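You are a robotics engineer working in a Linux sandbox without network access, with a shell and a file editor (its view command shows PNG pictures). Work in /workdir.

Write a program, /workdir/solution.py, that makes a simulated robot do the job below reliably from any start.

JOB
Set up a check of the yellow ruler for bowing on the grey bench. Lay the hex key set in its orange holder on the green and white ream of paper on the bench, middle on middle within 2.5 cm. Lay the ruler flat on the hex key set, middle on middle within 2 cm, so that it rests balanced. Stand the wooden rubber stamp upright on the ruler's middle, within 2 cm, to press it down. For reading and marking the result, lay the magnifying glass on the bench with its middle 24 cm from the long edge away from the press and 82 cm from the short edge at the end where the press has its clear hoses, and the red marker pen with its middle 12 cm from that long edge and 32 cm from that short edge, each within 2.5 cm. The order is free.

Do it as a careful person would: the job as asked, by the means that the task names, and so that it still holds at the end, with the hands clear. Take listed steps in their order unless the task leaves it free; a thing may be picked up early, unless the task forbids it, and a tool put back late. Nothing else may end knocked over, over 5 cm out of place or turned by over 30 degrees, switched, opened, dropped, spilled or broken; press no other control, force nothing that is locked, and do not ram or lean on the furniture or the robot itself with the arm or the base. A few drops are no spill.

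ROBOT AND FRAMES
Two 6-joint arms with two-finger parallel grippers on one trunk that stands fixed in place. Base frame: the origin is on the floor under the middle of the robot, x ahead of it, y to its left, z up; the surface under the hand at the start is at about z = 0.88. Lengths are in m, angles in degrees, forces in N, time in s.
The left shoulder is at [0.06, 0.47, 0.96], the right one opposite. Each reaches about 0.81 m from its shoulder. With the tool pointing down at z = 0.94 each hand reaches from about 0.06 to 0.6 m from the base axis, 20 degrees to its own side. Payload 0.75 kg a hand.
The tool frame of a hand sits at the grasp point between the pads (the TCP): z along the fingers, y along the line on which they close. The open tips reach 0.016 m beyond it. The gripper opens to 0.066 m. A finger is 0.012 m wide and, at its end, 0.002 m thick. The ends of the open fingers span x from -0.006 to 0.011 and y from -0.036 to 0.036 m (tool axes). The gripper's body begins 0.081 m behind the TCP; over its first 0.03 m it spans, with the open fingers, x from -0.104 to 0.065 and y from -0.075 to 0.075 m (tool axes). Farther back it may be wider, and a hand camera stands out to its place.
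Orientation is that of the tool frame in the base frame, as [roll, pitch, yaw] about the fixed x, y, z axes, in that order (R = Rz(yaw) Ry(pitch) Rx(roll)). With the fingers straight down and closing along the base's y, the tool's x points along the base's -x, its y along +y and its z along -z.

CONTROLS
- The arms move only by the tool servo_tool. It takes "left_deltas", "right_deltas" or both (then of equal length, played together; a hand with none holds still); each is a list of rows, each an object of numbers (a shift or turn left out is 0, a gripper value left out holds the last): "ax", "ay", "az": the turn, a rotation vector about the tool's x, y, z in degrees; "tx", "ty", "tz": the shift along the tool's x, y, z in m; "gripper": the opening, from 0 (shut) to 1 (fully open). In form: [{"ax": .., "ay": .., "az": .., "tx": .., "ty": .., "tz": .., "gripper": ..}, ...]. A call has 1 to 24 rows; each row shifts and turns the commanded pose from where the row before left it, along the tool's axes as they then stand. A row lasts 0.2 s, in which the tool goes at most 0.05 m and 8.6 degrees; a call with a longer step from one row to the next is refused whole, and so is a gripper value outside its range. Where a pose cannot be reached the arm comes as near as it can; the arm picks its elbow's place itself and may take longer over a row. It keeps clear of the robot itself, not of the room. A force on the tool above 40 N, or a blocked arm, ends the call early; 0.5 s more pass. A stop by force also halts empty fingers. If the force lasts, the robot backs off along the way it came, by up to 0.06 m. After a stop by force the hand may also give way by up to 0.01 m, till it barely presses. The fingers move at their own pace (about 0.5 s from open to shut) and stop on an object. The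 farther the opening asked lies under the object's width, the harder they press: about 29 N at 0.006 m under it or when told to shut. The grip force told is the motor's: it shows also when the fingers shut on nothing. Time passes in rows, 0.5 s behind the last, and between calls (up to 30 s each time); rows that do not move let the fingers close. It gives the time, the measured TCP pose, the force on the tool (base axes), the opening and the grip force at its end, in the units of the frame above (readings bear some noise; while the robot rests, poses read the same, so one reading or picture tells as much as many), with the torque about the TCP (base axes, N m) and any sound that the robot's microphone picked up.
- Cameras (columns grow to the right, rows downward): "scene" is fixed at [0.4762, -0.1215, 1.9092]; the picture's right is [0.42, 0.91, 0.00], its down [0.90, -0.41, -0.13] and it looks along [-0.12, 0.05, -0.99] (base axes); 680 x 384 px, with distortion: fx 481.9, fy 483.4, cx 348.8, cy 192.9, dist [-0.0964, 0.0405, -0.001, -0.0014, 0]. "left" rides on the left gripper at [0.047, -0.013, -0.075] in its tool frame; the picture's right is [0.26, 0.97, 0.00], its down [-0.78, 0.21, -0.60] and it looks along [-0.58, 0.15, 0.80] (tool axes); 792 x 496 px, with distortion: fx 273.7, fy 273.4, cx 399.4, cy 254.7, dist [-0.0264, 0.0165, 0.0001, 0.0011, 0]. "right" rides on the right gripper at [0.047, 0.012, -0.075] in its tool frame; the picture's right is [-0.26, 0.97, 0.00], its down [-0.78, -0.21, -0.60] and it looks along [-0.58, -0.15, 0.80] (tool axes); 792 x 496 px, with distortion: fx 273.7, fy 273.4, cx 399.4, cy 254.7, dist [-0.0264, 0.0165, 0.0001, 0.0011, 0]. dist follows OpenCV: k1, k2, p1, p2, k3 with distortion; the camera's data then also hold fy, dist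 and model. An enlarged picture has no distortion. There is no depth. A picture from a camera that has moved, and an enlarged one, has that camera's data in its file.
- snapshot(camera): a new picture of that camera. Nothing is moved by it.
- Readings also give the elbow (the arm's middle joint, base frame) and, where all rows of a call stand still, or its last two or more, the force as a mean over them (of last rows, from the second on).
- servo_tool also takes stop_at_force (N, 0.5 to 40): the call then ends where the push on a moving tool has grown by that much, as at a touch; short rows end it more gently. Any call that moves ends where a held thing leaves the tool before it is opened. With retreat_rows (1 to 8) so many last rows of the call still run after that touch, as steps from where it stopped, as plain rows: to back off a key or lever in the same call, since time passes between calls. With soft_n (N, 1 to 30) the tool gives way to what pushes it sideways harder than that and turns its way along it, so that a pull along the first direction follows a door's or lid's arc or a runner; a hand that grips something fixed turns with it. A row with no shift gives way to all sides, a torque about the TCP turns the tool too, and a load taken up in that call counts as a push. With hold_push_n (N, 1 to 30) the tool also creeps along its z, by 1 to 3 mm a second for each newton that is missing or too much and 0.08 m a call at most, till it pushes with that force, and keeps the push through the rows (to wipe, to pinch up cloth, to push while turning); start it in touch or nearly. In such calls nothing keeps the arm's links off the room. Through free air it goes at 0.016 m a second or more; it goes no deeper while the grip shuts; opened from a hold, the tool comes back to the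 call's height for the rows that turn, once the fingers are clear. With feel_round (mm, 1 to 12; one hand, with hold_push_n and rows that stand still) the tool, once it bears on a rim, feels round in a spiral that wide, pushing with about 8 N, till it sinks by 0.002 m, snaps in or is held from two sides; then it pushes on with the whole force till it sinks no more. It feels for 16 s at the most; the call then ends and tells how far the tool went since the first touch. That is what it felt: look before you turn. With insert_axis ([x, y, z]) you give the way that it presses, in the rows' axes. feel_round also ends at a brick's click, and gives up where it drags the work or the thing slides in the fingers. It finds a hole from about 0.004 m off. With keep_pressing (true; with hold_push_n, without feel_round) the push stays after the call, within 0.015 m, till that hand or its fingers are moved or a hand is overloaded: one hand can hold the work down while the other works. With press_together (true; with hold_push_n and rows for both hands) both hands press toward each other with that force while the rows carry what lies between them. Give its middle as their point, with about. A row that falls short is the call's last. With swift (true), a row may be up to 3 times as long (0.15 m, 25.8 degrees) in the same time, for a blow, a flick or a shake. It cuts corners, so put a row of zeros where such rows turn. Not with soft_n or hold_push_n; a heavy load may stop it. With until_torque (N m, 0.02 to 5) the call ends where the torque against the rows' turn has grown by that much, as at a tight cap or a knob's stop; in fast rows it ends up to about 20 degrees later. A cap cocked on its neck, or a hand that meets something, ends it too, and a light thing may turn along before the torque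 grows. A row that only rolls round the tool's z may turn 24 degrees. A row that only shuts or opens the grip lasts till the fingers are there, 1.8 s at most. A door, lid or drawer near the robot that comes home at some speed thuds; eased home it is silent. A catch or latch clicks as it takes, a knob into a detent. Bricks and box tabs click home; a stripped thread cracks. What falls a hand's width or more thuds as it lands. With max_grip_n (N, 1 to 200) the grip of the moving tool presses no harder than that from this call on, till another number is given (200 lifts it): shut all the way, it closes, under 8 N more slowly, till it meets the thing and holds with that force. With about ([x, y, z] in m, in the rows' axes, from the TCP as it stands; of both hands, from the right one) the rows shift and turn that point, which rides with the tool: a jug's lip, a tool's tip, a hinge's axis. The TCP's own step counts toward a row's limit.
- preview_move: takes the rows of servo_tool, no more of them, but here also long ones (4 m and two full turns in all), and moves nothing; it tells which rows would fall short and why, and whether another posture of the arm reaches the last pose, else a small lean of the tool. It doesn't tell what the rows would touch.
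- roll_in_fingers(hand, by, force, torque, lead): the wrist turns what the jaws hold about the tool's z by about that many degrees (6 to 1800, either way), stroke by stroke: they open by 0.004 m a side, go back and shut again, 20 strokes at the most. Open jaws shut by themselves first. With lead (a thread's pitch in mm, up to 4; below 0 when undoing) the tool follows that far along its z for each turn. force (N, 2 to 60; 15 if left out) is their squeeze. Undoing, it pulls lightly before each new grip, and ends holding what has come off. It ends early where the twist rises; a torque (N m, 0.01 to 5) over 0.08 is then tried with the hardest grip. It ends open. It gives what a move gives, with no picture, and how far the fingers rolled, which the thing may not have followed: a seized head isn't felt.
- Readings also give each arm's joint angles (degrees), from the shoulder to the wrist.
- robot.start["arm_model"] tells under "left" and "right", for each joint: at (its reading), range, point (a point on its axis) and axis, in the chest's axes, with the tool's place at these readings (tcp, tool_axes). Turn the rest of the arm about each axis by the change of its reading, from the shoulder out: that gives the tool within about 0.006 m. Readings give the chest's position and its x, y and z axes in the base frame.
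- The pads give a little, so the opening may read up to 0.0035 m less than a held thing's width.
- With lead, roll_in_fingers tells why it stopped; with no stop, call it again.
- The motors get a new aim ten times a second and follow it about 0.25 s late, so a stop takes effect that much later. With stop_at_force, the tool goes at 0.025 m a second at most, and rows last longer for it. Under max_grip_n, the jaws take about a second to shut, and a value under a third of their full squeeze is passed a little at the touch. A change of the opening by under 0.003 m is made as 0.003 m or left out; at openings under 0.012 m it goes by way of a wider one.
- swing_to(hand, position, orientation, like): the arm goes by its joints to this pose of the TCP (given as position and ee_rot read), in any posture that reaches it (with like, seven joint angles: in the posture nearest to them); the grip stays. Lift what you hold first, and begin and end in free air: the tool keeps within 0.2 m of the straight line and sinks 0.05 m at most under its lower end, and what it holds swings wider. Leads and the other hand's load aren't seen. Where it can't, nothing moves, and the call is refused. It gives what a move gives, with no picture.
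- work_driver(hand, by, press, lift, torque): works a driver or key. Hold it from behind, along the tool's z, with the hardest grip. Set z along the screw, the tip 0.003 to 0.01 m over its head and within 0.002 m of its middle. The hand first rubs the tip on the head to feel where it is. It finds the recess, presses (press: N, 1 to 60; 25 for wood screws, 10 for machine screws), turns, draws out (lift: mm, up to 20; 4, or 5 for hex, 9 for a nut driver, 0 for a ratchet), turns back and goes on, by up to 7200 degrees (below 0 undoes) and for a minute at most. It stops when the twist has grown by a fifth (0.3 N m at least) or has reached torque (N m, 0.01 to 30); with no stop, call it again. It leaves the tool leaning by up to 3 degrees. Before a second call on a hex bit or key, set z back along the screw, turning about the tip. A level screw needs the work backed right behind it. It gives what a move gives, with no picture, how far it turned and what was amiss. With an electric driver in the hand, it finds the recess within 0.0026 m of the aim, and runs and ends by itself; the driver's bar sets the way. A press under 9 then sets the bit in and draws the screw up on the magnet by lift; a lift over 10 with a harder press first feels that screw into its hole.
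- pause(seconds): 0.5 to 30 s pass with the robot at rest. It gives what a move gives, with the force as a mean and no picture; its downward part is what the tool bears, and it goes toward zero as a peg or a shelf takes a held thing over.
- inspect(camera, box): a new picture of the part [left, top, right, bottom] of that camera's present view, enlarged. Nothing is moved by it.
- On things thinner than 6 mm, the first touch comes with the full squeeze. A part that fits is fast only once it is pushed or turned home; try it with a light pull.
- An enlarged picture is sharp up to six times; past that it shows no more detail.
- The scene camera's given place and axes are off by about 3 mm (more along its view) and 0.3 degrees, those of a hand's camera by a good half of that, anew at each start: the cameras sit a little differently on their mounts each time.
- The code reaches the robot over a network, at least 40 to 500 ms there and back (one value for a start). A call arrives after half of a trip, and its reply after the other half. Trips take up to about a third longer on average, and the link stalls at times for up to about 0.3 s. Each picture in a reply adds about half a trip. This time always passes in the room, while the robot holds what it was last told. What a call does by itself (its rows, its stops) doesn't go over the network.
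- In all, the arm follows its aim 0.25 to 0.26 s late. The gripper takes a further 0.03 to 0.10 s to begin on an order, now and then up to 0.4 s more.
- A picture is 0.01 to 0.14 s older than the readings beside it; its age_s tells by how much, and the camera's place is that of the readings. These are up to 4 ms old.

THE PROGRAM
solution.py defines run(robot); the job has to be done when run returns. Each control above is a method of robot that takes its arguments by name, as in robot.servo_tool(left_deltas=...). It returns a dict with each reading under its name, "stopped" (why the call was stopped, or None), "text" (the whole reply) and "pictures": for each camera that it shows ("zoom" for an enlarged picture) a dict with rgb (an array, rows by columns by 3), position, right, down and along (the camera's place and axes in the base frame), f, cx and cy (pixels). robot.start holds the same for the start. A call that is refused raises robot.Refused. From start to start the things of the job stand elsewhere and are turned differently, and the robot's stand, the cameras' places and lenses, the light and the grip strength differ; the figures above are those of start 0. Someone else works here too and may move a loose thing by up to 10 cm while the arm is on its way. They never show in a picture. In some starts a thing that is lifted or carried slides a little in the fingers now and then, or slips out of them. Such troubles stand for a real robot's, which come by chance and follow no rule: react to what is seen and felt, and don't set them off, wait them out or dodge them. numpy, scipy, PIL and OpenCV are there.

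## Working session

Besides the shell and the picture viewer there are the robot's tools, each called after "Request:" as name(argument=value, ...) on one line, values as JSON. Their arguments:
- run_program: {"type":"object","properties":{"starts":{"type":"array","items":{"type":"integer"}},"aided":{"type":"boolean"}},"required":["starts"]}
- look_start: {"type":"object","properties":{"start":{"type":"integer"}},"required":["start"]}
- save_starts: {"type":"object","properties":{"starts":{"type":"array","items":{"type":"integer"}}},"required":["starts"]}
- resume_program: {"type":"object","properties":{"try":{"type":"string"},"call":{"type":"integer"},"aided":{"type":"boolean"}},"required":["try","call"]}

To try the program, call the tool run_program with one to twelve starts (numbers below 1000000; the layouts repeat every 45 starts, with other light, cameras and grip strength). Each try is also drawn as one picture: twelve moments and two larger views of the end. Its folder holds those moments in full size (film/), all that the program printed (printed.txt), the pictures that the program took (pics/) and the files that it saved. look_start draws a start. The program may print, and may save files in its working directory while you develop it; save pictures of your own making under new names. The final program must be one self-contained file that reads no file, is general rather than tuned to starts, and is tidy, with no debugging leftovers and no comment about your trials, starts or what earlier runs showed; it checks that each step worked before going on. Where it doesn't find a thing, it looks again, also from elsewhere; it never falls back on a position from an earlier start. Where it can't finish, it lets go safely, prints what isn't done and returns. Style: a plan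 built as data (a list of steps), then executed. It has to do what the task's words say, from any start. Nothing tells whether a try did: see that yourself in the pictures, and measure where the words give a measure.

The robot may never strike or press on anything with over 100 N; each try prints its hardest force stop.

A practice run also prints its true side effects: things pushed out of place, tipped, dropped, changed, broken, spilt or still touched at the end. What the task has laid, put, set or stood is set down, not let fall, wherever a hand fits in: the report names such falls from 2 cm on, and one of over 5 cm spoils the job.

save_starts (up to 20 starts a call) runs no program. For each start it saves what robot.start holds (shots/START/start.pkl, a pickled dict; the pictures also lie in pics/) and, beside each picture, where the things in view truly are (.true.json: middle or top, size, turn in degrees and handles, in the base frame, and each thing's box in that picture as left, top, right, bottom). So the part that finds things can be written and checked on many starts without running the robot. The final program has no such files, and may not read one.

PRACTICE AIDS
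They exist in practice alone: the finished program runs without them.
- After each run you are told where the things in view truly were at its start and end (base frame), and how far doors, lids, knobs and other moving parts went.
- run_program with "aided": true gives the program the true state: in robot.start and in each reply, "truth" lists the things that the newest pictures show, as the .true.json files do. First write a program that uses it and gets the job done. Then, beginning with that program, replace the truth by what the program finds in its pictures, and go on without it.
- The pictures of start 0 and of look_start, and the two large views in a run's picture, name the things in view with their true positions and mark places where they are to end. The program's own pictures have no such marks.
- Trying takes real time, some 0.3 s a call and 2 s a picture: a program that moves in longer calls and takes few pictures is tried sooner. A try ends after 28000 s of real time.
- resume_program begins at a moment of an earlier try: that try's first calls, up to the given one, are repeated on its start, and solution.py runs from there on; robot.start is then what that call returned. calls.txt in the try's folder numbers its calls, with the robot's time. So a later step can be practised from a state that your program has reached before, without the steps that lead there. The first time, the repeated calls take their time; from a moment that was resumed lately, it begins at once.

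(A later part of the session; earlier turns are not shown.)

View /workdir/pics/m.jpg

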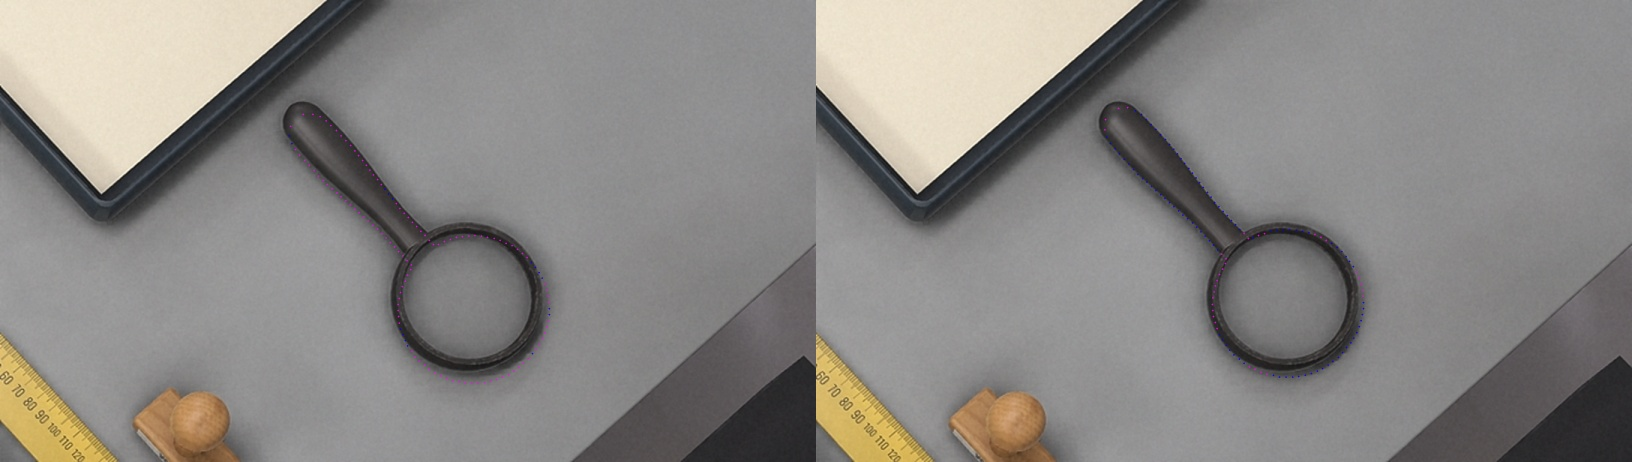

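```bash
cd /workdir && wc -l src/*.py && cat src/a_geometry.py src/b_things.py
```

```text
   88 src/a_geometry.py
  202 src/b_things.py
  214 src/c_vision.py
  301 src/d_scene.py
  243 src/e_arm.py
  207 src/f_planner.py
  548 src/g_job.py
 1803 total
"""Sets up a check of the ruler for bowing: hex key set on the ream, ruler on the hex key set,
stamp on the ruler, and the magnifying glass and the marker at their places on the bench.

The scene camera finds the things and the bench's edges.  Each hand camera is then matched to
that scene, which tells how far the arm truly is from its readings.  All places are in the base
frame as the scene camera sees it; lengths are in metres, angles in radians.
"""
from collections import namedtuple

import cv2
import numpy as np
from scipy.spatial import ConvexHull, QhullError
from scipy.spatial.transform import Rotation

# ------------------------------------------------------------------------------------ geometry

DEG = np.pi / 180
UP = np.array([0.0, 0.0, 1.0])
BENCH_Z = 0.88


class Trouble(Exception):
    """A step did not work out."""


def turn_about(axis, angle):
    """Rotation matrices about the x (0), y (1) or z (2) axis, for one angle or many."""
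    angle = np.asarray(angle, float)
    i, j = (axis + 1) % 3, (axis + 2) % 3
    matrix = np.zeros(angle.shape + (3, 3))
    matrix[..., axis, axis] = 1
    matrix[..., i, i] = matrix[..., j, j] = np.cos(angle)
    matrix[..., j, i] = np.sin(angle)
    matrix[..., i, j] = -np.sin(angle)
    return matrix


def pose_of(position, rotation=np.eye(3)):
    """Poses are 4 x 4 matrices; leading axes broadcast."""
    position, rotation = np.asarray(position, float), np.asarray(rotation, float)
    pose = np.zeros(np.broadcast_shapes(position.shape[:-1], rotation.shape[:-2]) + (4, 4))
    pose[..., :3, :3], pose[..., :3, 3], pose[..., 3, 3] = rotation, position, 1
    return pose


def inverse(pose):
    back = np.swapaxes(pose[..., :3, :3], -1, -2)
    return pose_of(-(back @ pose[..., :3, 3:])[..., 0], back)


def apply(pose, points):
    return points @ np.swapaxes(pose[..., :3, :3], -1, -2) + pose[..., None, :3, 3]


def shifted(pose, shift):
    return pose_of(pose[..., :3, 3] + shift, pose[..., :3, :3])


def twisted(pose, twist):
    """The pose shifted by twist[:3] and turned about its own origin by twist[3:], in base axes."""
    turn = Rotation.from_rotvec(twist[..., 3:].reshape(-1, 3)).as_matrix().reshape(twist.shape[:-1] + (3, 3))
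    return pose_of(pose[..., :3, 3] + twist[..., :3], turn @ pose[..., :3, :3])


def twist_between(start, end):
    return np.r_[end[:3, 3] - start[:3, 3], Rotation.from_matrix(end[:3, :3] @ start[:3, :3].T).as_rotvec()]


def heading(pose):
    return np.arctan2(pose[..., 1, 0], pose[..., 0, 0])


def wrapped(angle, period=2 * np.pi):
    return (angle + period / 2) % period - period / 2


def apart(a, b):
    """Horizontal distance between two poses."""
    return np.linalg.norm(a[..., :2, 3] - b[..., :2, 3], axis=-1)


def cross_matrix(v):
    return np.cross(np.eye(3), v)


def grid(*axes):
    return np.stack(np.meshgrid(*axes, indexing="ij"), -1).reshape(-1, len(axes))


# -------------------------------------------------------------------------------------- things

class Solid:
    """A convex part: its faces for distances and hiding, its edges for outlines."""

    def __init__(self, corners, tint=None):
        hull = ConvexHull(corners)
        self.tint, self.corners = tint, corners[hull.vertices]
        self.faces = np.unique(hull.equations.round(6), axis=0)
        edges = []
        for face, neighbours in enumerate(hull.neighbors):
            for k, other in enumerate(neighbours):
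                normals = hull.equations[[face, other], :3]
                if other > face and normals[0] @ normals[1] < 0.9999:
                    edges.append([*corners[np.delete(hull.simplices[face], k)], *normals])
        self.edges = np.array(edges)

    def distance(self, points):
        return (points @ self.faces[:, :3].T + self.faces[:, 3]).max(-1)

    def entry(self, eye, points):
        """Where the rays from the eye (0) through the points (1) enter the part; infinite if they miss it."""
        start = self.faces[:, :3] @ eye + self.faces[:, 3]
        slope = (points - eye) @ self.faces[:, :3].T
        slope[np.abs(slope) < 1e-12] = 1e-12
        at = -start / slope
        enter = np.where(slope < 0, at, 0).max(1)
        leave = np.where(slope >= 0, at, np.inf).min(1)
        return np.where((enter < leave) & (leave > 0), enter, np.inf)

    def outline(self, eye):
        """Start, end and outward direction of the edges that bound the part as seen from the eye."""
        facing = np.einsum("ijk,ik->ij", self.edges[:, 2:], eye - self.edges[:, 0]) > 0
        edges = self.edges[facing[:, 0] != facing[:, 1]]
        return edges[:, 0], edges[:, 1], edges[:, 2] + edges[:, 3]


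class Patch:
    """A level patch of colour, given by its border, anticlockwise from above."""

    def __init__(self, border, height, tint):
        self.tint, self.corners = tint, np.c_[border, np.full(len(border), height)]

    def outline(self, eye):
        count = len(self.corners) - 1 if eye[2] > self.corners[0, 2] else 0
        start, end = self.corners[:count], self.corners[1:count + 1]
        return start, end, np.cross(end - start, UP)


def block(x, y, z, tint=None):
    return Solid(grid(x, y, z), tint)


def turned(axis, profile, tint, centre=(0, 0, 0), sides=16, squash=1.0):
    """A body of revolution about the x or z axis, from (place along the axis, radius) pairs."""
    angle = np.arange(sides) * 2 * np.pi / sides
    rings = [np.c_[np.full(sides, at), radius * np.cos(angle), squash * radius * np.sin(angle)]
             for at, radius in profile]
    return Solid(np.roll(np.vstack(rings), axis, 1) + centre, tint)


class Shape:
    """A kind of thing, with its long side along x and its middle at the origin.  Its rests are the ways
    it can lie on a level surface: as it should, or toppled."""

    def __init__(self, size, solids, patches=(), toppled=()):
        self.size, self.solids, self.rests = np.array(size), solids, [np.eye(3), *toppled]
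        self.seen = [part for part in (*solids, *patches) if part.tint]
        self.corners = np.vstack([part.corners for part in (*solids, *patches)])
        self.bounds = self.corners.min(0), self.corners.max(0)
        points = np.vstack([self.corners] + [
            np.linspace(start, end, int(np.linalg.norm(end - start) / 0.008) + 2)
            for solid in solids for start, end in solid.edges[:, :2]])
        points = points[np.argsort(-np.linalg.norm(points / (np.ptp(points, axis=0) + 1e-6), axis=1))]
        self.skin = points[np.unique(points // 0.012, axis=0, return_index=True)[1]]

    def lying_at(self, x, y, yaw, support=BENCH_Z, rest=np.eye(3)):
        height = support - (self.corners @ rest[2]).min()
        return pose_of(np.stack(np.broadcast_arrays(x, y, height), -1), turn_about(2, yaw) @ rest)

    def rest_near(self, pose):
        return max(self.rests, key=lambda rest: rest[2] @ pose[2, :3])

    def levelled(self, pose, support):
        rest = self.rest_near(pose)
        return self.lying_at(*pose[:2, 3], heading(pose[:3, :3] @ rest.T), support, rest)


REAM, HEX, RULER = "ream of paper", "hex key set", "ruler"
STAMP, GLASS, MARKER = "rubber stamp", "magnifying glass", "marker pen"
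SHAPES = {
    REAM: Shape((0.300, 0.212, 0.0525), [block((-0.15, 0.15), (-0.106, 0.106), (-0.02625, 0.02625))], [
        Patch([(0.003, 0.0135), (0.1485, 0.0135), (0.1485, 0.105), (-0.1485, 0.105), (-0.1485, 0.0135),
               (-0.0755, 0.0135), (-0.0755, 0.076), (0.003, 0.076), (0.003, 0.0135)], 0.02625, "green"),
        Patch([(-0.148, 0.01), (-0.148, -0.1045), (0.148, -0.1045), (0.148, 0.01)], 0.02625, "white")]),
    HEX: Shape((0.105, 0.036, 0.028), [
        block((-0.052, 0.052), (0.0125, 0.018), (-0.014, 0.014), "orange"),
        block((-0.052, 0.052), (-0.018, -0.0125), (-0.014, 0.014), "orange"),
        block((-0.051, 0.051), (-0.0165, 0.0165), (-0.0135, 0.0135))], toppled=[turn_about(0, 90 * DEG)]),
    RULER: Shape((0.312, 0.034, 0.003), [block((-0.156, 0.156), (-0.017, 0.017), (-0.0015, 0.0015), "yellow")]),
    STAMP: Shape((0.062, 0.032, 0.078), [
        Solid(np.vstack([grid((-0.0305, 0.0305), (-0.0128, 0.0128), (-0.036, -0.0235)),
                         grid((-0.0285, 0.0285), (-0.0148, 0.0148), (-0.036, -0.0235)),
                         grid((-0.0285, 0.0285), (-0.0128, 0.0128), [-0.0215])]), "wood"),
        block((-0.027, 0.027), (-0.0152, 0.0152), (-0.039, -0.03)),
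        turned(2, [(-0.0215, 0.008), (-0.003, 0.007)], "wood"),
        turned(2, [(-0.003, 0.007), (0.0125, 0.0132), (0.0195, 0.0154), (0.0255, 0.0157), (0.0313, 0.0135),
                   (0.0356, 0.0088), (0.039, 0.002)], "wood")],
        toppled=[turn_about(0, 90 * DEG), turn_about(1, 107 * DEG)]),
    GLASS: Shape((0.190, 0.083, 0.018), [
        turned(2, [(-0.005, 0.0415), (0.005, 0.0415)], "dark", (-0.0535, 0, 0), 24),
        turned(0, [(-0.013, 0.0085), (0.015, 0.0085)], "dark", squash=0.72),
        turned(0, [(0.015, 0.0085), (0.06, 0.0125), (0.084, 0.012), (0.092, 0.008), (0.095, 0.002)], "dark",
               squash=0.72)]),
    MARKER: Shape((0.135, 0.020, 0.018), [
        turned(0, [(-0.0675, 0.007), (-0.063, 0.0092), (-0.021, 0.0092)], "red"),
        turned(0, [(-0.018, 0.009), (0.0595, 0.009)], "white"),
        turned(0, [(0.0595, 0.0087), (0.0675, 0.0087)], "red")]),
}


class Thing:
    def __init__(self, shape, pose):
        self.shape, self.pose = shape, pose

    def distance(self, points):
        """How far the points lie outside it; only roughly where that is far."""
        local = (points - self.pose[:3, 3]) @ self.pose[:3, :3]
        distance = np.maximum(self.shape.bounds[0] - local, local - self.shape.bounds[1]).max(-1)
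        near = distance < 0.04
        distance[near] = np.maximum(distance[near], np.min([solid.distance(local[near])
                                                            for solid in self.shape.solids], 0))
        return distance

    def entry(self, eye, points, but=None):
        back = inverse(self.pose)
        eye, points = apply(back, eye[None])[0], apply(back, points)
        return np.min([np.full(len(points), np.inf)]
                      + [solid.entry(eye, points) for solid in self.shape.solids if solid is not but], 0)

    def surface(self, places, side=1):
        """Height of its top (side 1) or its underside (side -1) at those places; infinitely far where it isn't."""
        far = self.pose[:3, 3] + 100 * side * UP
        return far[2] - 100 * side * self.entry(far, np.c_[places[:, :2], np.full(len(places), self.pose[2, 3])])

    def underside(self):
        corners = apply(self.pose, self.shape.corners)
        places = grid(*(np.arange(corners[:, k].min(), corners[:, k].max(), 0.003) for k in (0, 1)))
        heights = self.surface(places, -1)
        return np.vstack([np.c_[places, heights][np.isfinite(heights)], corners[corners[:, 2].argmin()]])

    def lies_on(self, other):
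        """Whether it lies on the other, or closely over it."""
        underside = self.underside()
        return (np.abs(underside[:, 2] - other.surface(underside) - 0.012) < 0.018).sum() > 3

    def is_level(self):
        return self.shape.rest_near(self.pose)[2] @ self.pose[2, :3] > np.cos(1.5 * DEG)

    def top(self):
        return apply(self.pose, self.shape.corners)[:, 2].max()

    def bottom(self):
        return apply(self.pose, self.shape.corners)[:, 2].min()


def ground(places, things):
    """Height of the highest surface at those places."""
    return np.max([np.full(len(places), BENCH_Z)] + [thing.surface(places) for thing in things], 0)


def settled(shape, pose, supports):
    """The pose in which the thing comes to rest on the supports, with its middle staying over its place.
    If it is about to tip lengthwise, it does."""
    for _ in range(5):
        underside = Thing(shape, pose).underside()
        lifts = np.c_[underside[:, :2] - pose[:2, 3], ground(underside, supports) - underside[:, 2]]
        planes = ConvexHull(np.vstack([lifts, grid((-1, 1), (-1, 1), [-10])])).equations
        planes = planes[planes[:, 2] > 0.01]
        planes /= -planes[:, 2:3]
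        slopes = planes[:, :2] @ pose[:2, 0] + pose[2, 0]
        rise_x, rise_y, _, lift = planes[(planes[:, 3] - 0.006 * np.abs(slopes)).argmin()]
        pose = twisted(pose, np.r_[0, 0, lift, np.clip(np.arctan((rise_y, -rise_x)), -0.5, 0.5), 0])
    return pose


FULL_OPENING = 0.066
TIP = 0.016
# Sections of a finger: how far behind the tip, inner face, outer face, least x, greatest x.
FINGER_BULK = [(0.000, 0.000, 0.002, -0.004, 0.008), (0.055, 0.006, 0.025, -0.020, 0.026),
               (0.070, 0.008, 0.028, -0.024, 0.032), (0.097, 0.008, 0.028, -0.020, 0.022)]
FINGER_AS_SEEN = [(0.000, -0.0004, 0.0022, -0.001, 0.0086), (0.025, 0.0022, 0.0136, -0.0101, 0.0134),
                  (0.070, 0.0068, 0.0342, -0.0266, 0.0221)]


def fingers(sections, opening, margin=0.0, tint=None):
    """That part of both fingers in the tool frame, grown by the margin."""
    corners = np.vstack([
        grid((low - margin, high + margin), (inner - margin, outer + margin), [TIP - back + margin * (back == 0)])
        for back, inner, outer, low, high in sections]) + (0, opening / 2, 0)
    return [Solid(corners, tint), Solid(corners * (1, -1, 1), tint)]
```

```bash
cd /workdir && cat src/c_vision.py
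```

```text
# -------------------------------------------------------------------------------------- vision

def ramp(value, low, high):
    return np.clip((value - low) / (high - low), 0, 1)


# How well a colour fits a tint, from log(red / green), log(green / blue) and log(brightness),
# all taken against the bench's grey.
TINTS = {
    "yellow": lambda a, b, l: ramp(b, 0.2, 0.5) * ramp(a, -0.2, -0.08) * ramp(a / np.maximum(b, 0.1), 0.55, 0.35),
    "orange": lambda a, b, l: ramp(a, 0.08, 0.28) * ramp(b, 0.02, 0.14) * ramp(a / np.maximum(b, 0.1), 0.45, 0.7),
    "wood": lambda a, b, l: (ramp(a + b, 0.18, 0.48) * ramp(b, 0.06, 0.16) * ramp(a / np.maximum(b, 0.1), 0.25, 0.45)
                             * ramp(a / np.maximum(b, 0.1), 1.5, 1.05)),
    "red": lambda a, b, l: ramp(a, 0.2, 0.6) * ramp(b / np.maximum(a, 0.1), 0.55, 0.3),
    "green": lambda a, b, l: ramp(b - a, 0.14, 0.34) * ramp(a, -0.02, -0.1),
    "blue": lambda a, b, l: ramp(-a - b, 0.1, 0.24) * ramp(l, -0.3, -0.1),
    "white": lambda a, b, l: ramp(l, 0.1, 0.3) * ramp(np.abs(a) + np.abs(b), 0.28, 0.16),
    "dark": lambda a, b, l: ramp(l, -0.45, -0.85) * ramp(np.abs(a) + np.abs(b), 0.45, 0.25),
}
# Mixes of red, green and blue, one of which falls sharply at a tint's border.
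CONTRASTS = {"yellow": [(0.5, 0.5, -1)], "orange": [(1, -0.4, -0.6)], "wood": [(1, 0, -1), (0, -0.5, 0)],
             "red": [(1, -0.5, -0.5)], "green": [(-0.7, 0.6, -0.5)], "blue": [(-0.6, 0.1, 1)],
             "white": [(0.3, 0.4, 0.3)], "dark": [(-0.3, -0.4, -0.3)]}
# The colourless tints are also known by a step in log(brightness) against what lies just outside.
LIGHT_STEPS = {"white": 0.08, "dark": -0.22}


class View:
    """A picture with its camera.  blockers are things that may hide others in it."""

    def __init__(self, picture, blockers=()):
        self.image = picture["rgb"].astype(np.float32)
        self.focal = np.array([picture["f"], picture.get("fy", picture["f"])])
        self.centre = np.array([picture["cx"], picture["cy"]])
        self.lens = np.asarray(picture.get("dist", np.zeros(5)), float)
        axes = np.c_[picture["right"], picture["down"], picture["along"]]
        self.pose = pose_of(picture["position"], Rotation.from_matrix(axes).as_matrix())
        self.size = np.array(self.image.shape[1::-1])
        self.blockers, self.grey = list(blockers), np.full(3, 160.0)

    @property
    def eye(self):
        return self.pose[:3, 3]

    def project(self, points):
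        """Pixels of the points, and whether they lie in the picture."""
        local = (points - self.eye) @ self.pose[:3, :3]
        x, y = (local[..., k] / np.maximum(local[..., 2], 1e-4) for k in (0, 1))
        k1, k2, p1, p2 = self.lens[:4]
        r2 = x * x + y * y
        gain = 1 + k1 * r2 + k2 * r2 * r2
        pixels = self.centre + self.focal * np.stack([x * gain + 2 * p1 * x * y + p2 * (r2 + 2 * x * x),
                                                      y * gain + 2 * p2 * x * y + p1 * (r2 + 2 * y * y)], -1)
        inside = (local[..., 2] > 0.01) & (r2 < 3) & ((pixels > 1) & (pixels < self.size - 2)).all(-1)
        return pixels, inside

    def at_height(self, pose, height):
        """The pose moved along its line of sight to that height."""
        ray = pose[:3, 3] - self.eye
        return shifted(pose, ray * (height - pose[2, 3]) / ray[2])

    def colours(self, pixels):
        """Colours at a 2-d array of pixels."""
        pixels = np.clip(pixels, -9, 9999).astype(np.float32)
        return cv2.remap(self.image, pixels[..., 0], pixels[..., 1], cv2.INTER_LINEAR, borderMode=cv2.BORDER_REPLICATE)

    def shows(self, points, things=()):
        """Pixels of the points, and whether nothing known keeps them from being seen."""
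        pixels, seen = self.project(points)
        for thing in (*self.blockers, *things):
            seen[seen] = thing.entry(self.eye, points[seen]) > 0.999
        return pixels, seen

    def balance(self, on_bench, things):
        """Takes the bench's grey from the colourless pixels that should show the bare bench."""
        pixels = grid(np.linspace(0.02, 0.98, 56), np.linspace(0.02, 0.98, 36)) * self.size
        rays = np.c_[(pixels - self.centre) / self.focal, np.ones(len(pixels))] @ self.pose[:3, :3].T
        points = self.eye + rays * (BENCH_Z - self.eye[2]) / np.minimum(rays[:, 2:], -0.01)
        pixels, seen = self.shows(points[on_bench(points) & (rays[:, 2] < -0.2)], things)
        if seen.sum() >= 20:
            colours = self.colours(pixels[seen][None])[0]
            colours = colours[(np.ptp(np.log(colours + 6), axis=1) < 0.25) & (colours.mean(1) > 60)]
            if len(colours) >= 10:
                level = np.log(colours.mean(1))
                self.grey = np.median(colours[np.abs(level - np.sort(level)[int(0.4 * len(level))]) < 0.12], 0)

    def tones(self, colours):
        logs = np.log((colours + 6) / (self.grey + 6))
        return logs[..., 0] - logs[..., 1], logs[..., 1] - logs[..., 2], logs.mean(-1)

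    def tones_at(self, points):
        """Tones at a 2-d array of points, and whether those can be seen."""
        pixels, seen = self.shows(points)
        return np.array(self.tones(self.colours(pixels))), seen


def outline_points(view, thing, part, others, spacing):
    """Visible points on the part's outline, their pixels, and the outward direction in the picture.
    An edge gets the fewer points the more it is seen end-on."""
    rotation = thing.pose[:3, :3]
    eye = (view.eye - thing.pose[:3, 3]) @ rotation
    start, end, outward = part.outline(eye)
    lengths, distances = np.linalg.norm(end - start, axis=1), np.linalg.norm((start - eye, end - eye), axis=2).min(0)
    aslant = np.linalg.norm(np.cross(end - start, start - eye), axis=1) / (lengths * distances)
    counts = np.maximum(1, lengths * np.minimum(1.5 * aslant, 1) // spacing).astype(int) * (aslant > 0.15)
    edge = np.repeat(np.arange(len(counts)), counts)
    share = (np.arange(len(edge)) - (np.cumsum(counts) - counts)[edge] + 0.5) / counts[edge]
    points = apply(thing.pose, start[edge] + share[:, None] * (end - start)[edge])
    along, outward = (end - start)[edge] @ rotation.T, outward[edge] @ rotation.T
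    normal = np.cross(along, points - view.eye)
    normal *= (np.sign((normal * outward).sum(1)) / np.linalg.norm(normal, axis=1))[:, None]
    pixels, seen = view.shows(points + 0.0008 * normal, others)
    if isinstance(part, Solid):
        seen[seen] = np.isinf(thing.entry(view.eye, (points + 0.0008 * normal)[seen], but=part))
    points, along = points[seen], along[seen] / np.linalg.norm(along[seen], axis=1)[:, None]
    pixels = view.project(points)[0]
    tangent = view.project(points + 1e-4 * along)[0] - pixels
    across = tangent[:, ::-1] * (1, -1) / np.maximum(np.linalg.norm(tangent, axis=1), 1e-9)[:, None]
    across *= np.sign(((view.project(points + 1e-4 * normal[seen])[0] - pixels) * across).sum(1))[:, None]
    return points, pixels, across


def border_offsets(view, tint, pixels, across, reach):
    """How many pixels farther out the tint's border truly lies (nan where there is none)."""
    steps = np.arange(-reach - 4, reach + 5)
    colours = view.colours(pixels[:, None] + steps[:, None] * across[:, None])
    redness, yellowness, light = view.tones(colours)
    fit = TINTS[tint](redness, yellowness, light)
    inner = np.maximum(fit[:, 1:-7], np.maximum(fit[:, 2:-6], fit[:, 3:-5]))
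    outer = np.minimum(fit[:, 5:-3], np.minimum(fit[:, 6:-2], fit[:, 7:-1]))
    border = (inner > 0.5) & (inner - outer > 0.45)
    if tint in LIGHT_STEPS:
        step = light[:, 2:-6] - light[:, 6:-2]
        border |= ((step / LIGHT_STEPS[tint] > 1)
                   & (TINTS[tint](redness[:, 2:-6], yellowness[:, 2:-6], light[:, 2:-6] + step) > 0.5))
    value = colours / view.grey @ np.array(CONTRASTS[tint], np.float32).T
    fall = (value[:, :-2] - value[:, 2:]).max(-1)
    before, slope, after = fall[:, 2:-4], fall[:, 3:-3], fall[:, 4:-2]
    border &= (slope >= before) & (slope >= after) & (slope > 0.02)
    score = border * np.sqrt(np.abs(slope)) / (1 + (1.5 * steps[4:-4] / reach) ** 2)
    rows, best = np.arange(len(pixels)), score.argmax(1)
    before, slope, after = before[rows, best], slope[rows, best], after[rows, best]
    offsets = best - reach + 0.5 * (after - before) / np.maximum(2 * slope - before - after, 1e-6)
    found = pixels + offsets[:, None] * across
    return np.where(border[rows, best] & ((found > 2) & (found < view.size - 3)).all(1), offsets, np.nan)


def match_outline(view, thing, others, reach):
    """Points on the thing's outline, their offsets in pixels, and the offsets' gradients in space."""
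    spacing = np.clip(np.linalg.norm(thing.shape.size) / 60, 0.002, 0.005)
    found = [(np.zeros((0, 3)), np.zeros(0), np.zeros((0, 3)))]
    for part in thing.shape.seen:
        points, pixels, across = outline_points(view, thing, part, others, spacing)
        if len(points):
            gradient = np.stack([((view.project(points + 1e-4 * axis)[0] - pixels) * across).sum(1) / 1e-4
                                 for axis in np.eye(3)], 1)
            found.append((points, border_offsets(view, part.tint, pixels, across, reach), gradient))
    return [np.concatenate(column) for column in zip(*found)]


def fit_twist(matches, pivot, spread, moved, reach):
    """The twist about the pivot that best explains the matches, given its prior covariance (spread)
    and the twist already made.  Returns it with its information matrix."""
    points, offsets, gradient = (column[np.isfinite(matches[1])] for column in matches)
    rows = np.c_[gradient, np.cross(points - pivot, gradient)]
    noise = np.hypot(0.7, 0.0005 * np.linalg.norm(gradient, axis=1))
    twist = np.zeros(6)
    for width in np.geomspace(max(reach / 2, 1.5), max(reach / 8, 1.0), 5):
        weight = 0.1 / noise ** 2 / (1 + ((offsets - rows @ twist) / np.maximum(width, 1.5 * noise)) ** 2) ** 2
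        information = rows.T @ (weight[:, None] * rows)
        pull = rows.T @ (weight * (offsets + rows @ moved))
        twist = spread @ np.linalg.solve(np.eye(6) + information @ spread, pull) - moved
    return twist, information


def agreement(view, thing, others):
    """The share of the thing's outline that shows where it should, with extra weight on its ends or sides,
    whichever are worse.  None if too little of it is in view."""
    points, offsets, gradient = match_outline(view, thing, others, 8)
    if len(points) < 15:
        return None
    scale = np.linalg.norm(gradient, axis=1)
    agree = np.abs(np.nan_to_num(offsets, nan=99)) < 3 * np.hypot(0.7, 0.0005 * scale)
    facing = (gradient @ thing.pose[:3, :2] / scale[:, None]).T ** 2
    return (agree.mean() + min([agree.mean()] + [row @ agree / row.sum() for row in facing if row.sum() > 3])) / 2


def narrowing(reach):
    return [max(4, int(reach * 0.6 ** k)) for k in range(int(np.log(max(reach, 5) / 4) / 0.5) + 3)]


def fit_thing(view, thing, others, spread, reach):
    """Moves the thing onto its outline in the view, searching so many pixels far.  Returns the agreement."""
    moved = np.zeros(6)
    for width in narrowing(reach):
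        twist, _ = fit_twist(match_outline(view, thing, others, width), thing.pose[:3, 3], spread, moved, width)
        thing.pose, moved = twisted(thing.pose, twist), moved + twist
    return agreement(view, thing, others) or 0.0


def fit_camera(view, things, spread, reach):
    """Moves the view's camera, and the blockers that ride with it, till the things lie on their outlines.
    Returns the information matrix of its pose and the share of the outlines that were found."""
    moved = np.zeros(6)
    for width in narrowing(reach):
        found = [match_outline(view, thing, [other for other in things if other is not thing], width)
                 for thing in things]
        points, offsets, gradient = [np.concatenate(column) for column in zip(*found)]
        twist, information = fit_twist((points, offsets, -gradient), view.eye, spread, moved, width)
        change = twisted(view.pose, twist) @ inverse(view.pose)
        view.pose, moved = change @ view.pose, moved + twist
        view.blockers = [Thing(blocker.shape, change @ blocker.pose) for blocker in view.blockers]
    return information, np.isfinite(offsets).sum() / max(len(offsets), 40)
```

```bash
cd /workdir && cat src/d_scene.py
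```

```text
# --------------------------------------------------------------------------------------- scene

CELL = 0.0025
MAP_X, MAP_Y = np.arange(0.05, 1.0, CELL), np.arange(-0.95, 0.9, CELL)
MAP = grid(MAP_X, MAP_Y, [BENCH_Z]).reshape(len(MAP_X), len(MAP_Y), 3)
SEARCH_BOUNDS = np.array([(-1, 0, -0.2), (0, 1, 0.9)])
CLUTTER_HEIGHT = 0.032
POOR_MATCH, FAIR_MATCH, GOOD_MATCH = 0.38, 0.56, 0.82
RESTS_ON = {RULER: (REAM, HEX), STAMP: (REAM, RULER)}
LOOSE_SPREAD = np.diag([0.005, 0.005, 0.008, 0.1, 0.1, 0.05]) ** 2


def resting_spread(shift, turn):
    """Covariance of a thing that may have slid and turned on its support."""
    return np.diag([shift, shift, 0, 0, 0, turn]) ** 2


def first_line(across, along, change):
    """Slope and offset of the first straight ridge in the change (a row for each place across)."""
    peaks = (change > np.maximum(0.04, 0.12 * change.max(0))) & (change == cv2.dilate(change, np.ones((9, 1))))
    slope, offset = grid(np.arange(-0.025, 0.025, 0.0005), across).T[..., None]
    misses = across[peaks.argmax(0)] - slope * (along - along.mean()) - offset
    best = (np.exp(-(misses / 0.0015) ** 2) - 0.7 * (misses < -0.003)).sum(1).argmax()
    line = np.r_[slope[best], offset[best] - slope[best] * along.mean()]
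    for width in (0.002, 0.001, 0.001):
        rows = (change * (np.abs(across[:, None] - np.polyval(line, along)) < 0.004)).argmax(0)
        weights = peaks[rows, np.arange(len(along))] * np.where(change.max(0) < 0.6, 1, 0.2) + 0.01
        line = np.polyfit(along, across[rows], 1, w=weights / (1 + ((across[rows] - np.polyval(line, along)) / width) ** 2))
    return line


def find_edge(view, things, outward, places, span, lighter):
    """The first line beyond the things and their shadows, going outward over the places, at which the bench's grey
    gives way to another grey (with lighter: to a clearly lighter one) along most of the span.  Returns its outward
    normal's angle and its distance, or None."""
    along = np.arange(*span, 0.004)

    def steps(angle, across, half):
        points = (grid(across, along, [BENCH_Z]) @ turn_about(2, angle).T).reshape(len(across), len(along), 3)
        tones, inside = view.tones_at(points)
        for thing in things:
            inside &= (thing.distance(points) > 0.025) & (across > thing.pose[:3, 3] @ turn_about(2, angle)[:, 0])[:, None]
        tones = np.array([cv2.blur(tone * gain, (5, 1)) for tone, gain in zip(tones, (2, 2, 1))])
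        inner, outer = tones[:, :-2 * half], tones[:, 2 * half:]
        grey = (np.abs(inner[:2]).max(0) < 0.14) & (np.abs(inner[2]) < 0.4) & (np.abs(outer[:2]).max(0) < 0.4)
        if lighter:
            grey &= (outer[2] > inner[2]) & (np.abs(outer[:2]).max(0) < 0.2)
        return across[half:-half], np.linalg.norm(outer - inner, axis=0) * grey, inside[:-2 * half] & inside[2 * half:]

    lines = []
    for angle in outward + DEG * np.arange(-6, 6.1, 0.5):
        across, change, shown = steps(angle, np.arange(*places, CELL), 2)
        lines += [(np.percentile(row[seen], 40), np.minimum(row[seen], 0.15).sum(), angle, place)
                  for row, seen, place in zip(change, shown, across) if seen.sum() > 25]
    lines = np.array([line[1:] for line in lines if line[0] > (0.08 if lighter else 0.045)])
    if not len(lines):
        return None
    halfway = lines[:, 2] + (outward - lines[:, 1]) * np.mean(span)
    lines = lines[halfway < halfway.min() + 0.025]
    _, angle, distance = lines[lines[:, 0].argmax()]
    across, change, shown = steps(angle, distance + np.arange(-0.02, 0.014, 0.0005), 4)
    usable = shown.all(0) & (change.max(0) > 0.045)
    if usable.sum() < 15:
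        return None
    slope, distance = first_line(across, along[usable], change[:, usable])
    return angle - np.arctan(slope), distance


def templates(shape, rest, yaw):
    """Per tint, a map of the thing from above: plus just inside its outline, minus just outside."""
    half = int(np.linalg.norm(shape.size) / 2 / CELL) + 6
    masks = {}
    for part in shape.seen:
        cells = (part.corners @ (turn_about(2, yaw) @ rest).T)[:, 1::-1] / CELL + half
        cells = (cells * 16).round().astype(np.int32)
        mask = masks.setdefault(part.tint, np.zeros((2 * half + 1, 2 * half + 1), np.uint8))
        cv2.fillPoly(mask, [cv2.convexHull(cells)], 1, shift=4)
    maps = {}
    for tint, mask in masks.items():
        inner = mask - cv2.erode(mask, np.ones((5, 5)))
        outer = cv2.dilate(mask, np.ones((9, 9))) - cv2.dilate(mask, np.ones((3, 3)))
        maps[tint] = (inner / inner.sum() - outer / outer.sum()).astype(np.float32) / len(masks)
    return maps


class Scene:
    """What is known of the bench and of what lies on it."""

    def __init__(self, robot):
        self.robot = robot
        self.things, self.cards, self.clutter = {}, [], []
        self.unsure = set()
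        self.view = self.camera = self.long_edge = self.edges = None

    def look(self, blockers=()):
        self.take_view(View(self.robot.snapshot(camera="scene")["pictures"]["scene"], blockers), "scene")

    def take_view(self, view, camera):
        view.balance(self.on_bench, self.others())
        self.view, self.camera = view, camera

    def on_bench(self, points):
        """Whether the points are well inside the bench's edges; till those are known, whether they lie ahead."""
        if self.edges is None:
            return (np.abs(points[..., :2] - (0.6, -0.15)) < (0.25, 0.5)).all(-1)
        return ((self.from_edges(points) > 0.01) & (self.from_edges(points) < (0.66, 1.5))).all(-1)

    def zoom(self, points):
        """An enlarged view round those points, with the colours taken over from the whole view."""
        if self.camera != "scene":
            return self.view
        pixels = self.view.project(points)[0]
        margin = 0.05 * self.view.focal[0] / (self.view.eye[2] - BENCH_Z)
        low = np.clip(pixels.min(0) - margin, 0, self.view.size - 40)
        high = np.clip(pixels.max(0) + margin, low + 40, self.view.size)
        reply = self.robot.inspect(camera="scene", box=[int(v) for v in (*low, *high)])
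        view = View(reply["pictures"]["zoom"], self.view.blockers)
        (near, shown), (far, also) = view.project(MAP[::2, ::2]), self.view.project(MAP[::2, ::2])
        ratios = (view.colours(near) + 1)[shown & also] / (self.view.colours(far) + 1)[shown & also]
        view.grey = self.view.grey * (np.median(ratios, 0) if len(ratios) else 1)
        return view

    def measure_bench(self):
        """The robot stands at the long edge away from the press, whose hoses are at the left end."""
        if self.edges is not None:
            return
        view, things = self.view, list(self.things.values())
        near = self.long_edge = self.long_edge or find_edge(view, things, np.pi, (-0.45, -0.1), (-0.4, 0.9), False)
        left = near and find_edge(view, things, near[0] - np.pi / 2, (0.25, 0.9), (near[1] - 0.6, near[1] - 0.02), True)
        if left and abs(near[0] - left[0] - np.pi / 2) < 2.5 * DEG:
            self.edges = np.array([(np.cos(angle), np.sin(angle), distance) for angle, distance in (near, left)])
            view.balance(self.on_bench, self.others())
        elif left:
            self.long_edge = None

    def from_edges(self, points):
        """Distances from the long and from the short edge; till those are known, from the bounds of the search."""
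        edges = SEARCH_BOUNDS if self.edges is None else self.edges
        return edges[:, 2] - points[..., :2] @ edges[:, :2].T

    def bench_place(self, from_long, from_short):
        return np.linalg.solve(self.edges[:, :2], self.edges[:, 2] - (from_long, from_short))

    def others(self, name=None):
        return [thing for key, thing in self.things.items() if key != name] + self.clutter

    def support_under(self, name, place):
        """Heights that the thing could rest at there, the likeliest first."""
        heights = [thing.top() for key, thing in self.things.items() if key in RESTS_ON.get(name, (REAM,))
                   and key != name and thing.distance(np.array([[*place[:2], thing.pose[2, 3]]]))[0] < 0.012]
        return sorted(heights, reverse=True) or [BENCH_Z]

    def guesses(self, name, rest):
        """Rough poses in that rest at which the thing's colours show in the whole view, the best first."""
        shape = SHAPES[name]
        tones, inside = self.view.tones_at(MAP)
        on_bench = inside & (self.from_edges(MAP) > (-0.12 if name == RULER else -0.05, -0.05)).all(-1)
        fits = {part.tint: (TINTS[part.tint](*tones) * on_bench).astype(np.float32) for part in shape.seen}
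        best, best_yaw = np.full(MAP.shape[:2], -1.0), np.zeros(MAP.shape[:2])
        for yaw in DEG * np.arange(0, 180 if name in (RULER, HEX) else 360, 4 if name == RULER else 10):
            score = sum(cv2.filter2D(fits[tint], -1, kernel, borderType=cv2.BORDER_CONSTANT)
                        for tint, kernel in templates(shape, rest, yaw).items())
            best_yaw[score > best], best = yaw, np.maximum(best, score)
        best[(self.from_edges(MAP) < -0.01).any(-1) | (self.from_edges(MAP)[..., 0] > 0.6)] = -1
        for _ in range(3):
            cell = np.unravel_index(best.argmax(), best.shape)
            if best[cell] < 0.12:
                return
            seen = pose_of(MAP[cell])
            supports = {self.support_under(name, self.view.at_height(seen, BENCH_Z + rise)[:3, 3])[0]
                        for rise in (0, 0.06, 0.1)}
            for support in sorted(supports, reverse=True):
                middle = shape.lying_at(0, 0, 0, support, rest)[2, 3]
                x, y = self.view.at_height(seen, middle + (name == REAM) * shape.size[2] / 2)[:2, 3]
                yield shape.lying_at(x, y, best_yaw[cell], support, rest)
            best[np.linalg.norm(MAP - MAP[cell], axis=-1) < 0.05] = -1

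    def tipped(self, name, pose):
        """The thing as it would rest on the others, somewhere along the line of sight through that pose.
        None if it would lie level."""
        above = set(self.lying_on(name) if name in self.things else ()) - set(RESTS_ON.get(name, ()))
        supports = [thing for key, thing in self.things.items() if key not in (name, *above)] + self.clutter
        for _ in range(3):
            thing = Thing(SHAPES[name], settled(SHAPES[name], pose, supports))
            if np.ptp(ground(thing.underside(), supports)) < 0.005:
                return None
            pose = self.view.at_height(pose_of(pose[:3, 3], thing.pose[:3, :3]), thing.pose[2, 3])
        return None if thing.is_level() else Thing(SHAPES[name], pose)

    def is_possible(self, name, thing):
        """Whether something bears the thing there, and it doesn't reach into another."""
        borne = np.isclose(self.support_under(name, thing.pose[:3, 3]), thing.bottom(), atol=0.005).any()
        return (borne or not thing.is_level()) and all(
            other.distance(apply(thing.pose, thing.shape.skin)).min() > -0.005
            for key, other in self.things.items() if key != name and key not in self.unsure)

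    def refine(self, name, pose):
        """Fits the thing in an enlarged view, lying level or tipped over an edge.  Level is likelier, unless that
        puts it under a stray thing.  Returns the share of its outline that agrees, and the thing."""
        shape, others = SHAPES[name], self.others(name)
        view = self.zoom(apply(pose, shape.corners))
        reach = int((0.025 if name == RULER else 0.012) * view.focal[0] / (view.eye[2] - BENCH_Z))
        if not Thing(shape, pose).is_level():
            pose = shape.levelled(pose, self.support_under(name, pose[:3, 3])[0])
        fits = []
        for slide, turn in ([(0, turn) for turn in (0, 45, 90, 135)] if name == STAMP and pose[2, 2] > 0.9
                            else [(slide, 0) for slide in (0, 0.012, -0.012)]):
            if not fits or max(share for share, _ in fits) < 0.92:
                thing = Thing(shape, twisted(pose, np.r_[slide * pose[:2, 0], 0, 0, 0, turn * DEG]))
                fits.append((fit_thing(view, thing, others, resting_spread(0.02, 0.3), reach), thing))
        level = max(fits, key=lambda pair: pair[0])[1]
        thing = name != REAM and self.tipped(name, self.view.at_height(level.pose, max(level.pose[2, 3], BENCH_Z + 0.04)))
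        for _ in range(2):
            if thing:
                fit_thing(view, thing, others, resting_spread(0.02, 0.3), reach)
                thing = self.tipped(name, thing.pose)
        if thing:
            buried = any(other.lies_on(level) for key, other in self.things.items()
                         if key != name and name not in RESTS_ON.get(key, ()))
            fits.append((fit_thing(view, thing, others, LOOSE_SPREAD / 4, reach // 2) + (0.03 if buried else -0.03), thing))
        return max([(0.0, None)] + [(share, thing) for share, thing in fits if self.is_possible(name, thing) and
                                    apart(self.view.at_height(thing.pose, pose[2, 3]), pose) < 0.035],
                   key=lambda pair: pair[0])

    def confirm(self, name):
        """Looks for the thing where it was last, and forgets it if it isn't there.  Returns how well it shows."""
        if name not in self.things:
            return 0.0
        thing = self.things[name]
        if agreement(self.view, thing, self.others(name)) is None:
            share = float(name not in self.unsure)
        else:
            share, self.things[name] = self.refine(name, thing.pose)
        if share < (FAIR_MATCH if name in self.unsure else POOR_MATCH):
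            del self.things[name]
        self.unsure.discard(name)
        return share

    def search(self, name, best=0.0):
        """Looks all over the view for a clearly better match than that.  Returns the best one's share."""
        poses = (pose for rest in SHAPES[name].rests for pose in self.guesses(name, rest))
        while best < GOOD_MATCH and (pose := next(poses, None)) is not None:
            share, thing = self.refine(name, pose)
            if (share > max(best + 0.05, FAIR_MATCH)
                    and self.view.shows(apply(thing.pose, thing.shape.skin), self.others(name))[1].mean() > 0.35):
                best, self.things[name] = share, thing
        return best

    def update(self, names):
        """Brings those things up to date.  Where one hides or bears another, it takes a second round."""
        for _ in range(2):
            shares = [self.confirm(name) for name in names]
            names = [name for name, share in zip(names, shares) if self.search(name, share) < GOOD_MATCH]

    def has_moved(self, name):
        """Whether the view should show the thing where it was, but doesn't, even when enlarged."""
        thing = self.things[name]
        share = agreement(self.view, thing, self.others(name))
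        if share is None or share > 0.6:
            return False
        share, found = self.refine(name, thing.pose)
        return share < 0.4 or apart(found.pose, thing.pose) > 0.008

    def lying_on(self, name):
        return [key for key, thing in self.things.items() if key not in (name, REAM) and thing.lies_on(self.things[name])]

    def patches(self, view, tint, least_area):
        """The corners of the patches of that tint on the bench, apart from the things of the job."""
        tones, inside = view.tones_at(MAP)
        hidden = np.zeros(inside.shape, np.uint8)
        for thing in self.things.values():
            hidden[::2, ::2] |= thing.entry(view.eye, MAP[::2, ::2].reshape(-1, 3)).reshape(hidden[::2, ::2].shape) < 1
        mask = (TINTS[tint](*tones) > 0.5) & inside & self.on_bench(MAP) & (cv2.dilate(hidden, np.ones((7, 7))) == 0)
        for border in cv2.findContours(mask.astype(np.uint8), cv2.RETR_EXTERNAL, cv2.CHAIN_APPROX_SIMPLE)[0]:
            hull = cv2.approxPolyDP(cv2.convexHull(border), 1.5, True)[:, 0]
            if cv2.contourArea(hull) * CELL ** 2 > least_area:
                yield MAP[hull[:, 1], hull[:, 0], :2]

    def find_clutter(self, view):
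        """Dark things that aren't of the job, such as the tray, are in the way."""
        for corners in self.patches(view, "dark", 0.002):
            prism = np.vstack([np.c_[corners, np.full(len(corners), z)] for z in (0, CLUTTER_HEIGHT)])
            self.clutter.append(Thing(Shape((0, 0, 0), [Solid(prism)]), pose_of(BENCH_Z * UP)))

    def find_cards(self):
        """The sides of the cards on the bench serve as landmarks for the hand cameras."""
        for tint in ("blue", "yellow"):
            for corners in self.patches(self.view, tint, 0.005):
                self.add_card(tint, corners)

    def add_card(self, tint, corners):
        (x, y), size, yaw = cv2.minAreaRect(corners.astype(np.float32))
        half, pose = np.array(size) / 2, pose_of((x, y, BENCH_Z), turn_about(2, yaw * DEG))
        signs = np.array([(-1, -1), (1, -1), (1, 1), (-1, 1), (-1, -1)])
        view = self.zoom(apply(pose, np.c_[signs * half, np.zeros(5)]))
        for first, second in zip(signs, signs[1:]):
            side = Thing(Shape((*size, 0), [], [Patch(np.array([first, second]) * half, 0.0005, tint)]), pose)
            if fit_thing(view, side, self.others(), resting_spread(0.005, 0.03), 12) > 0.8:
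                self.cards.append(side)
```

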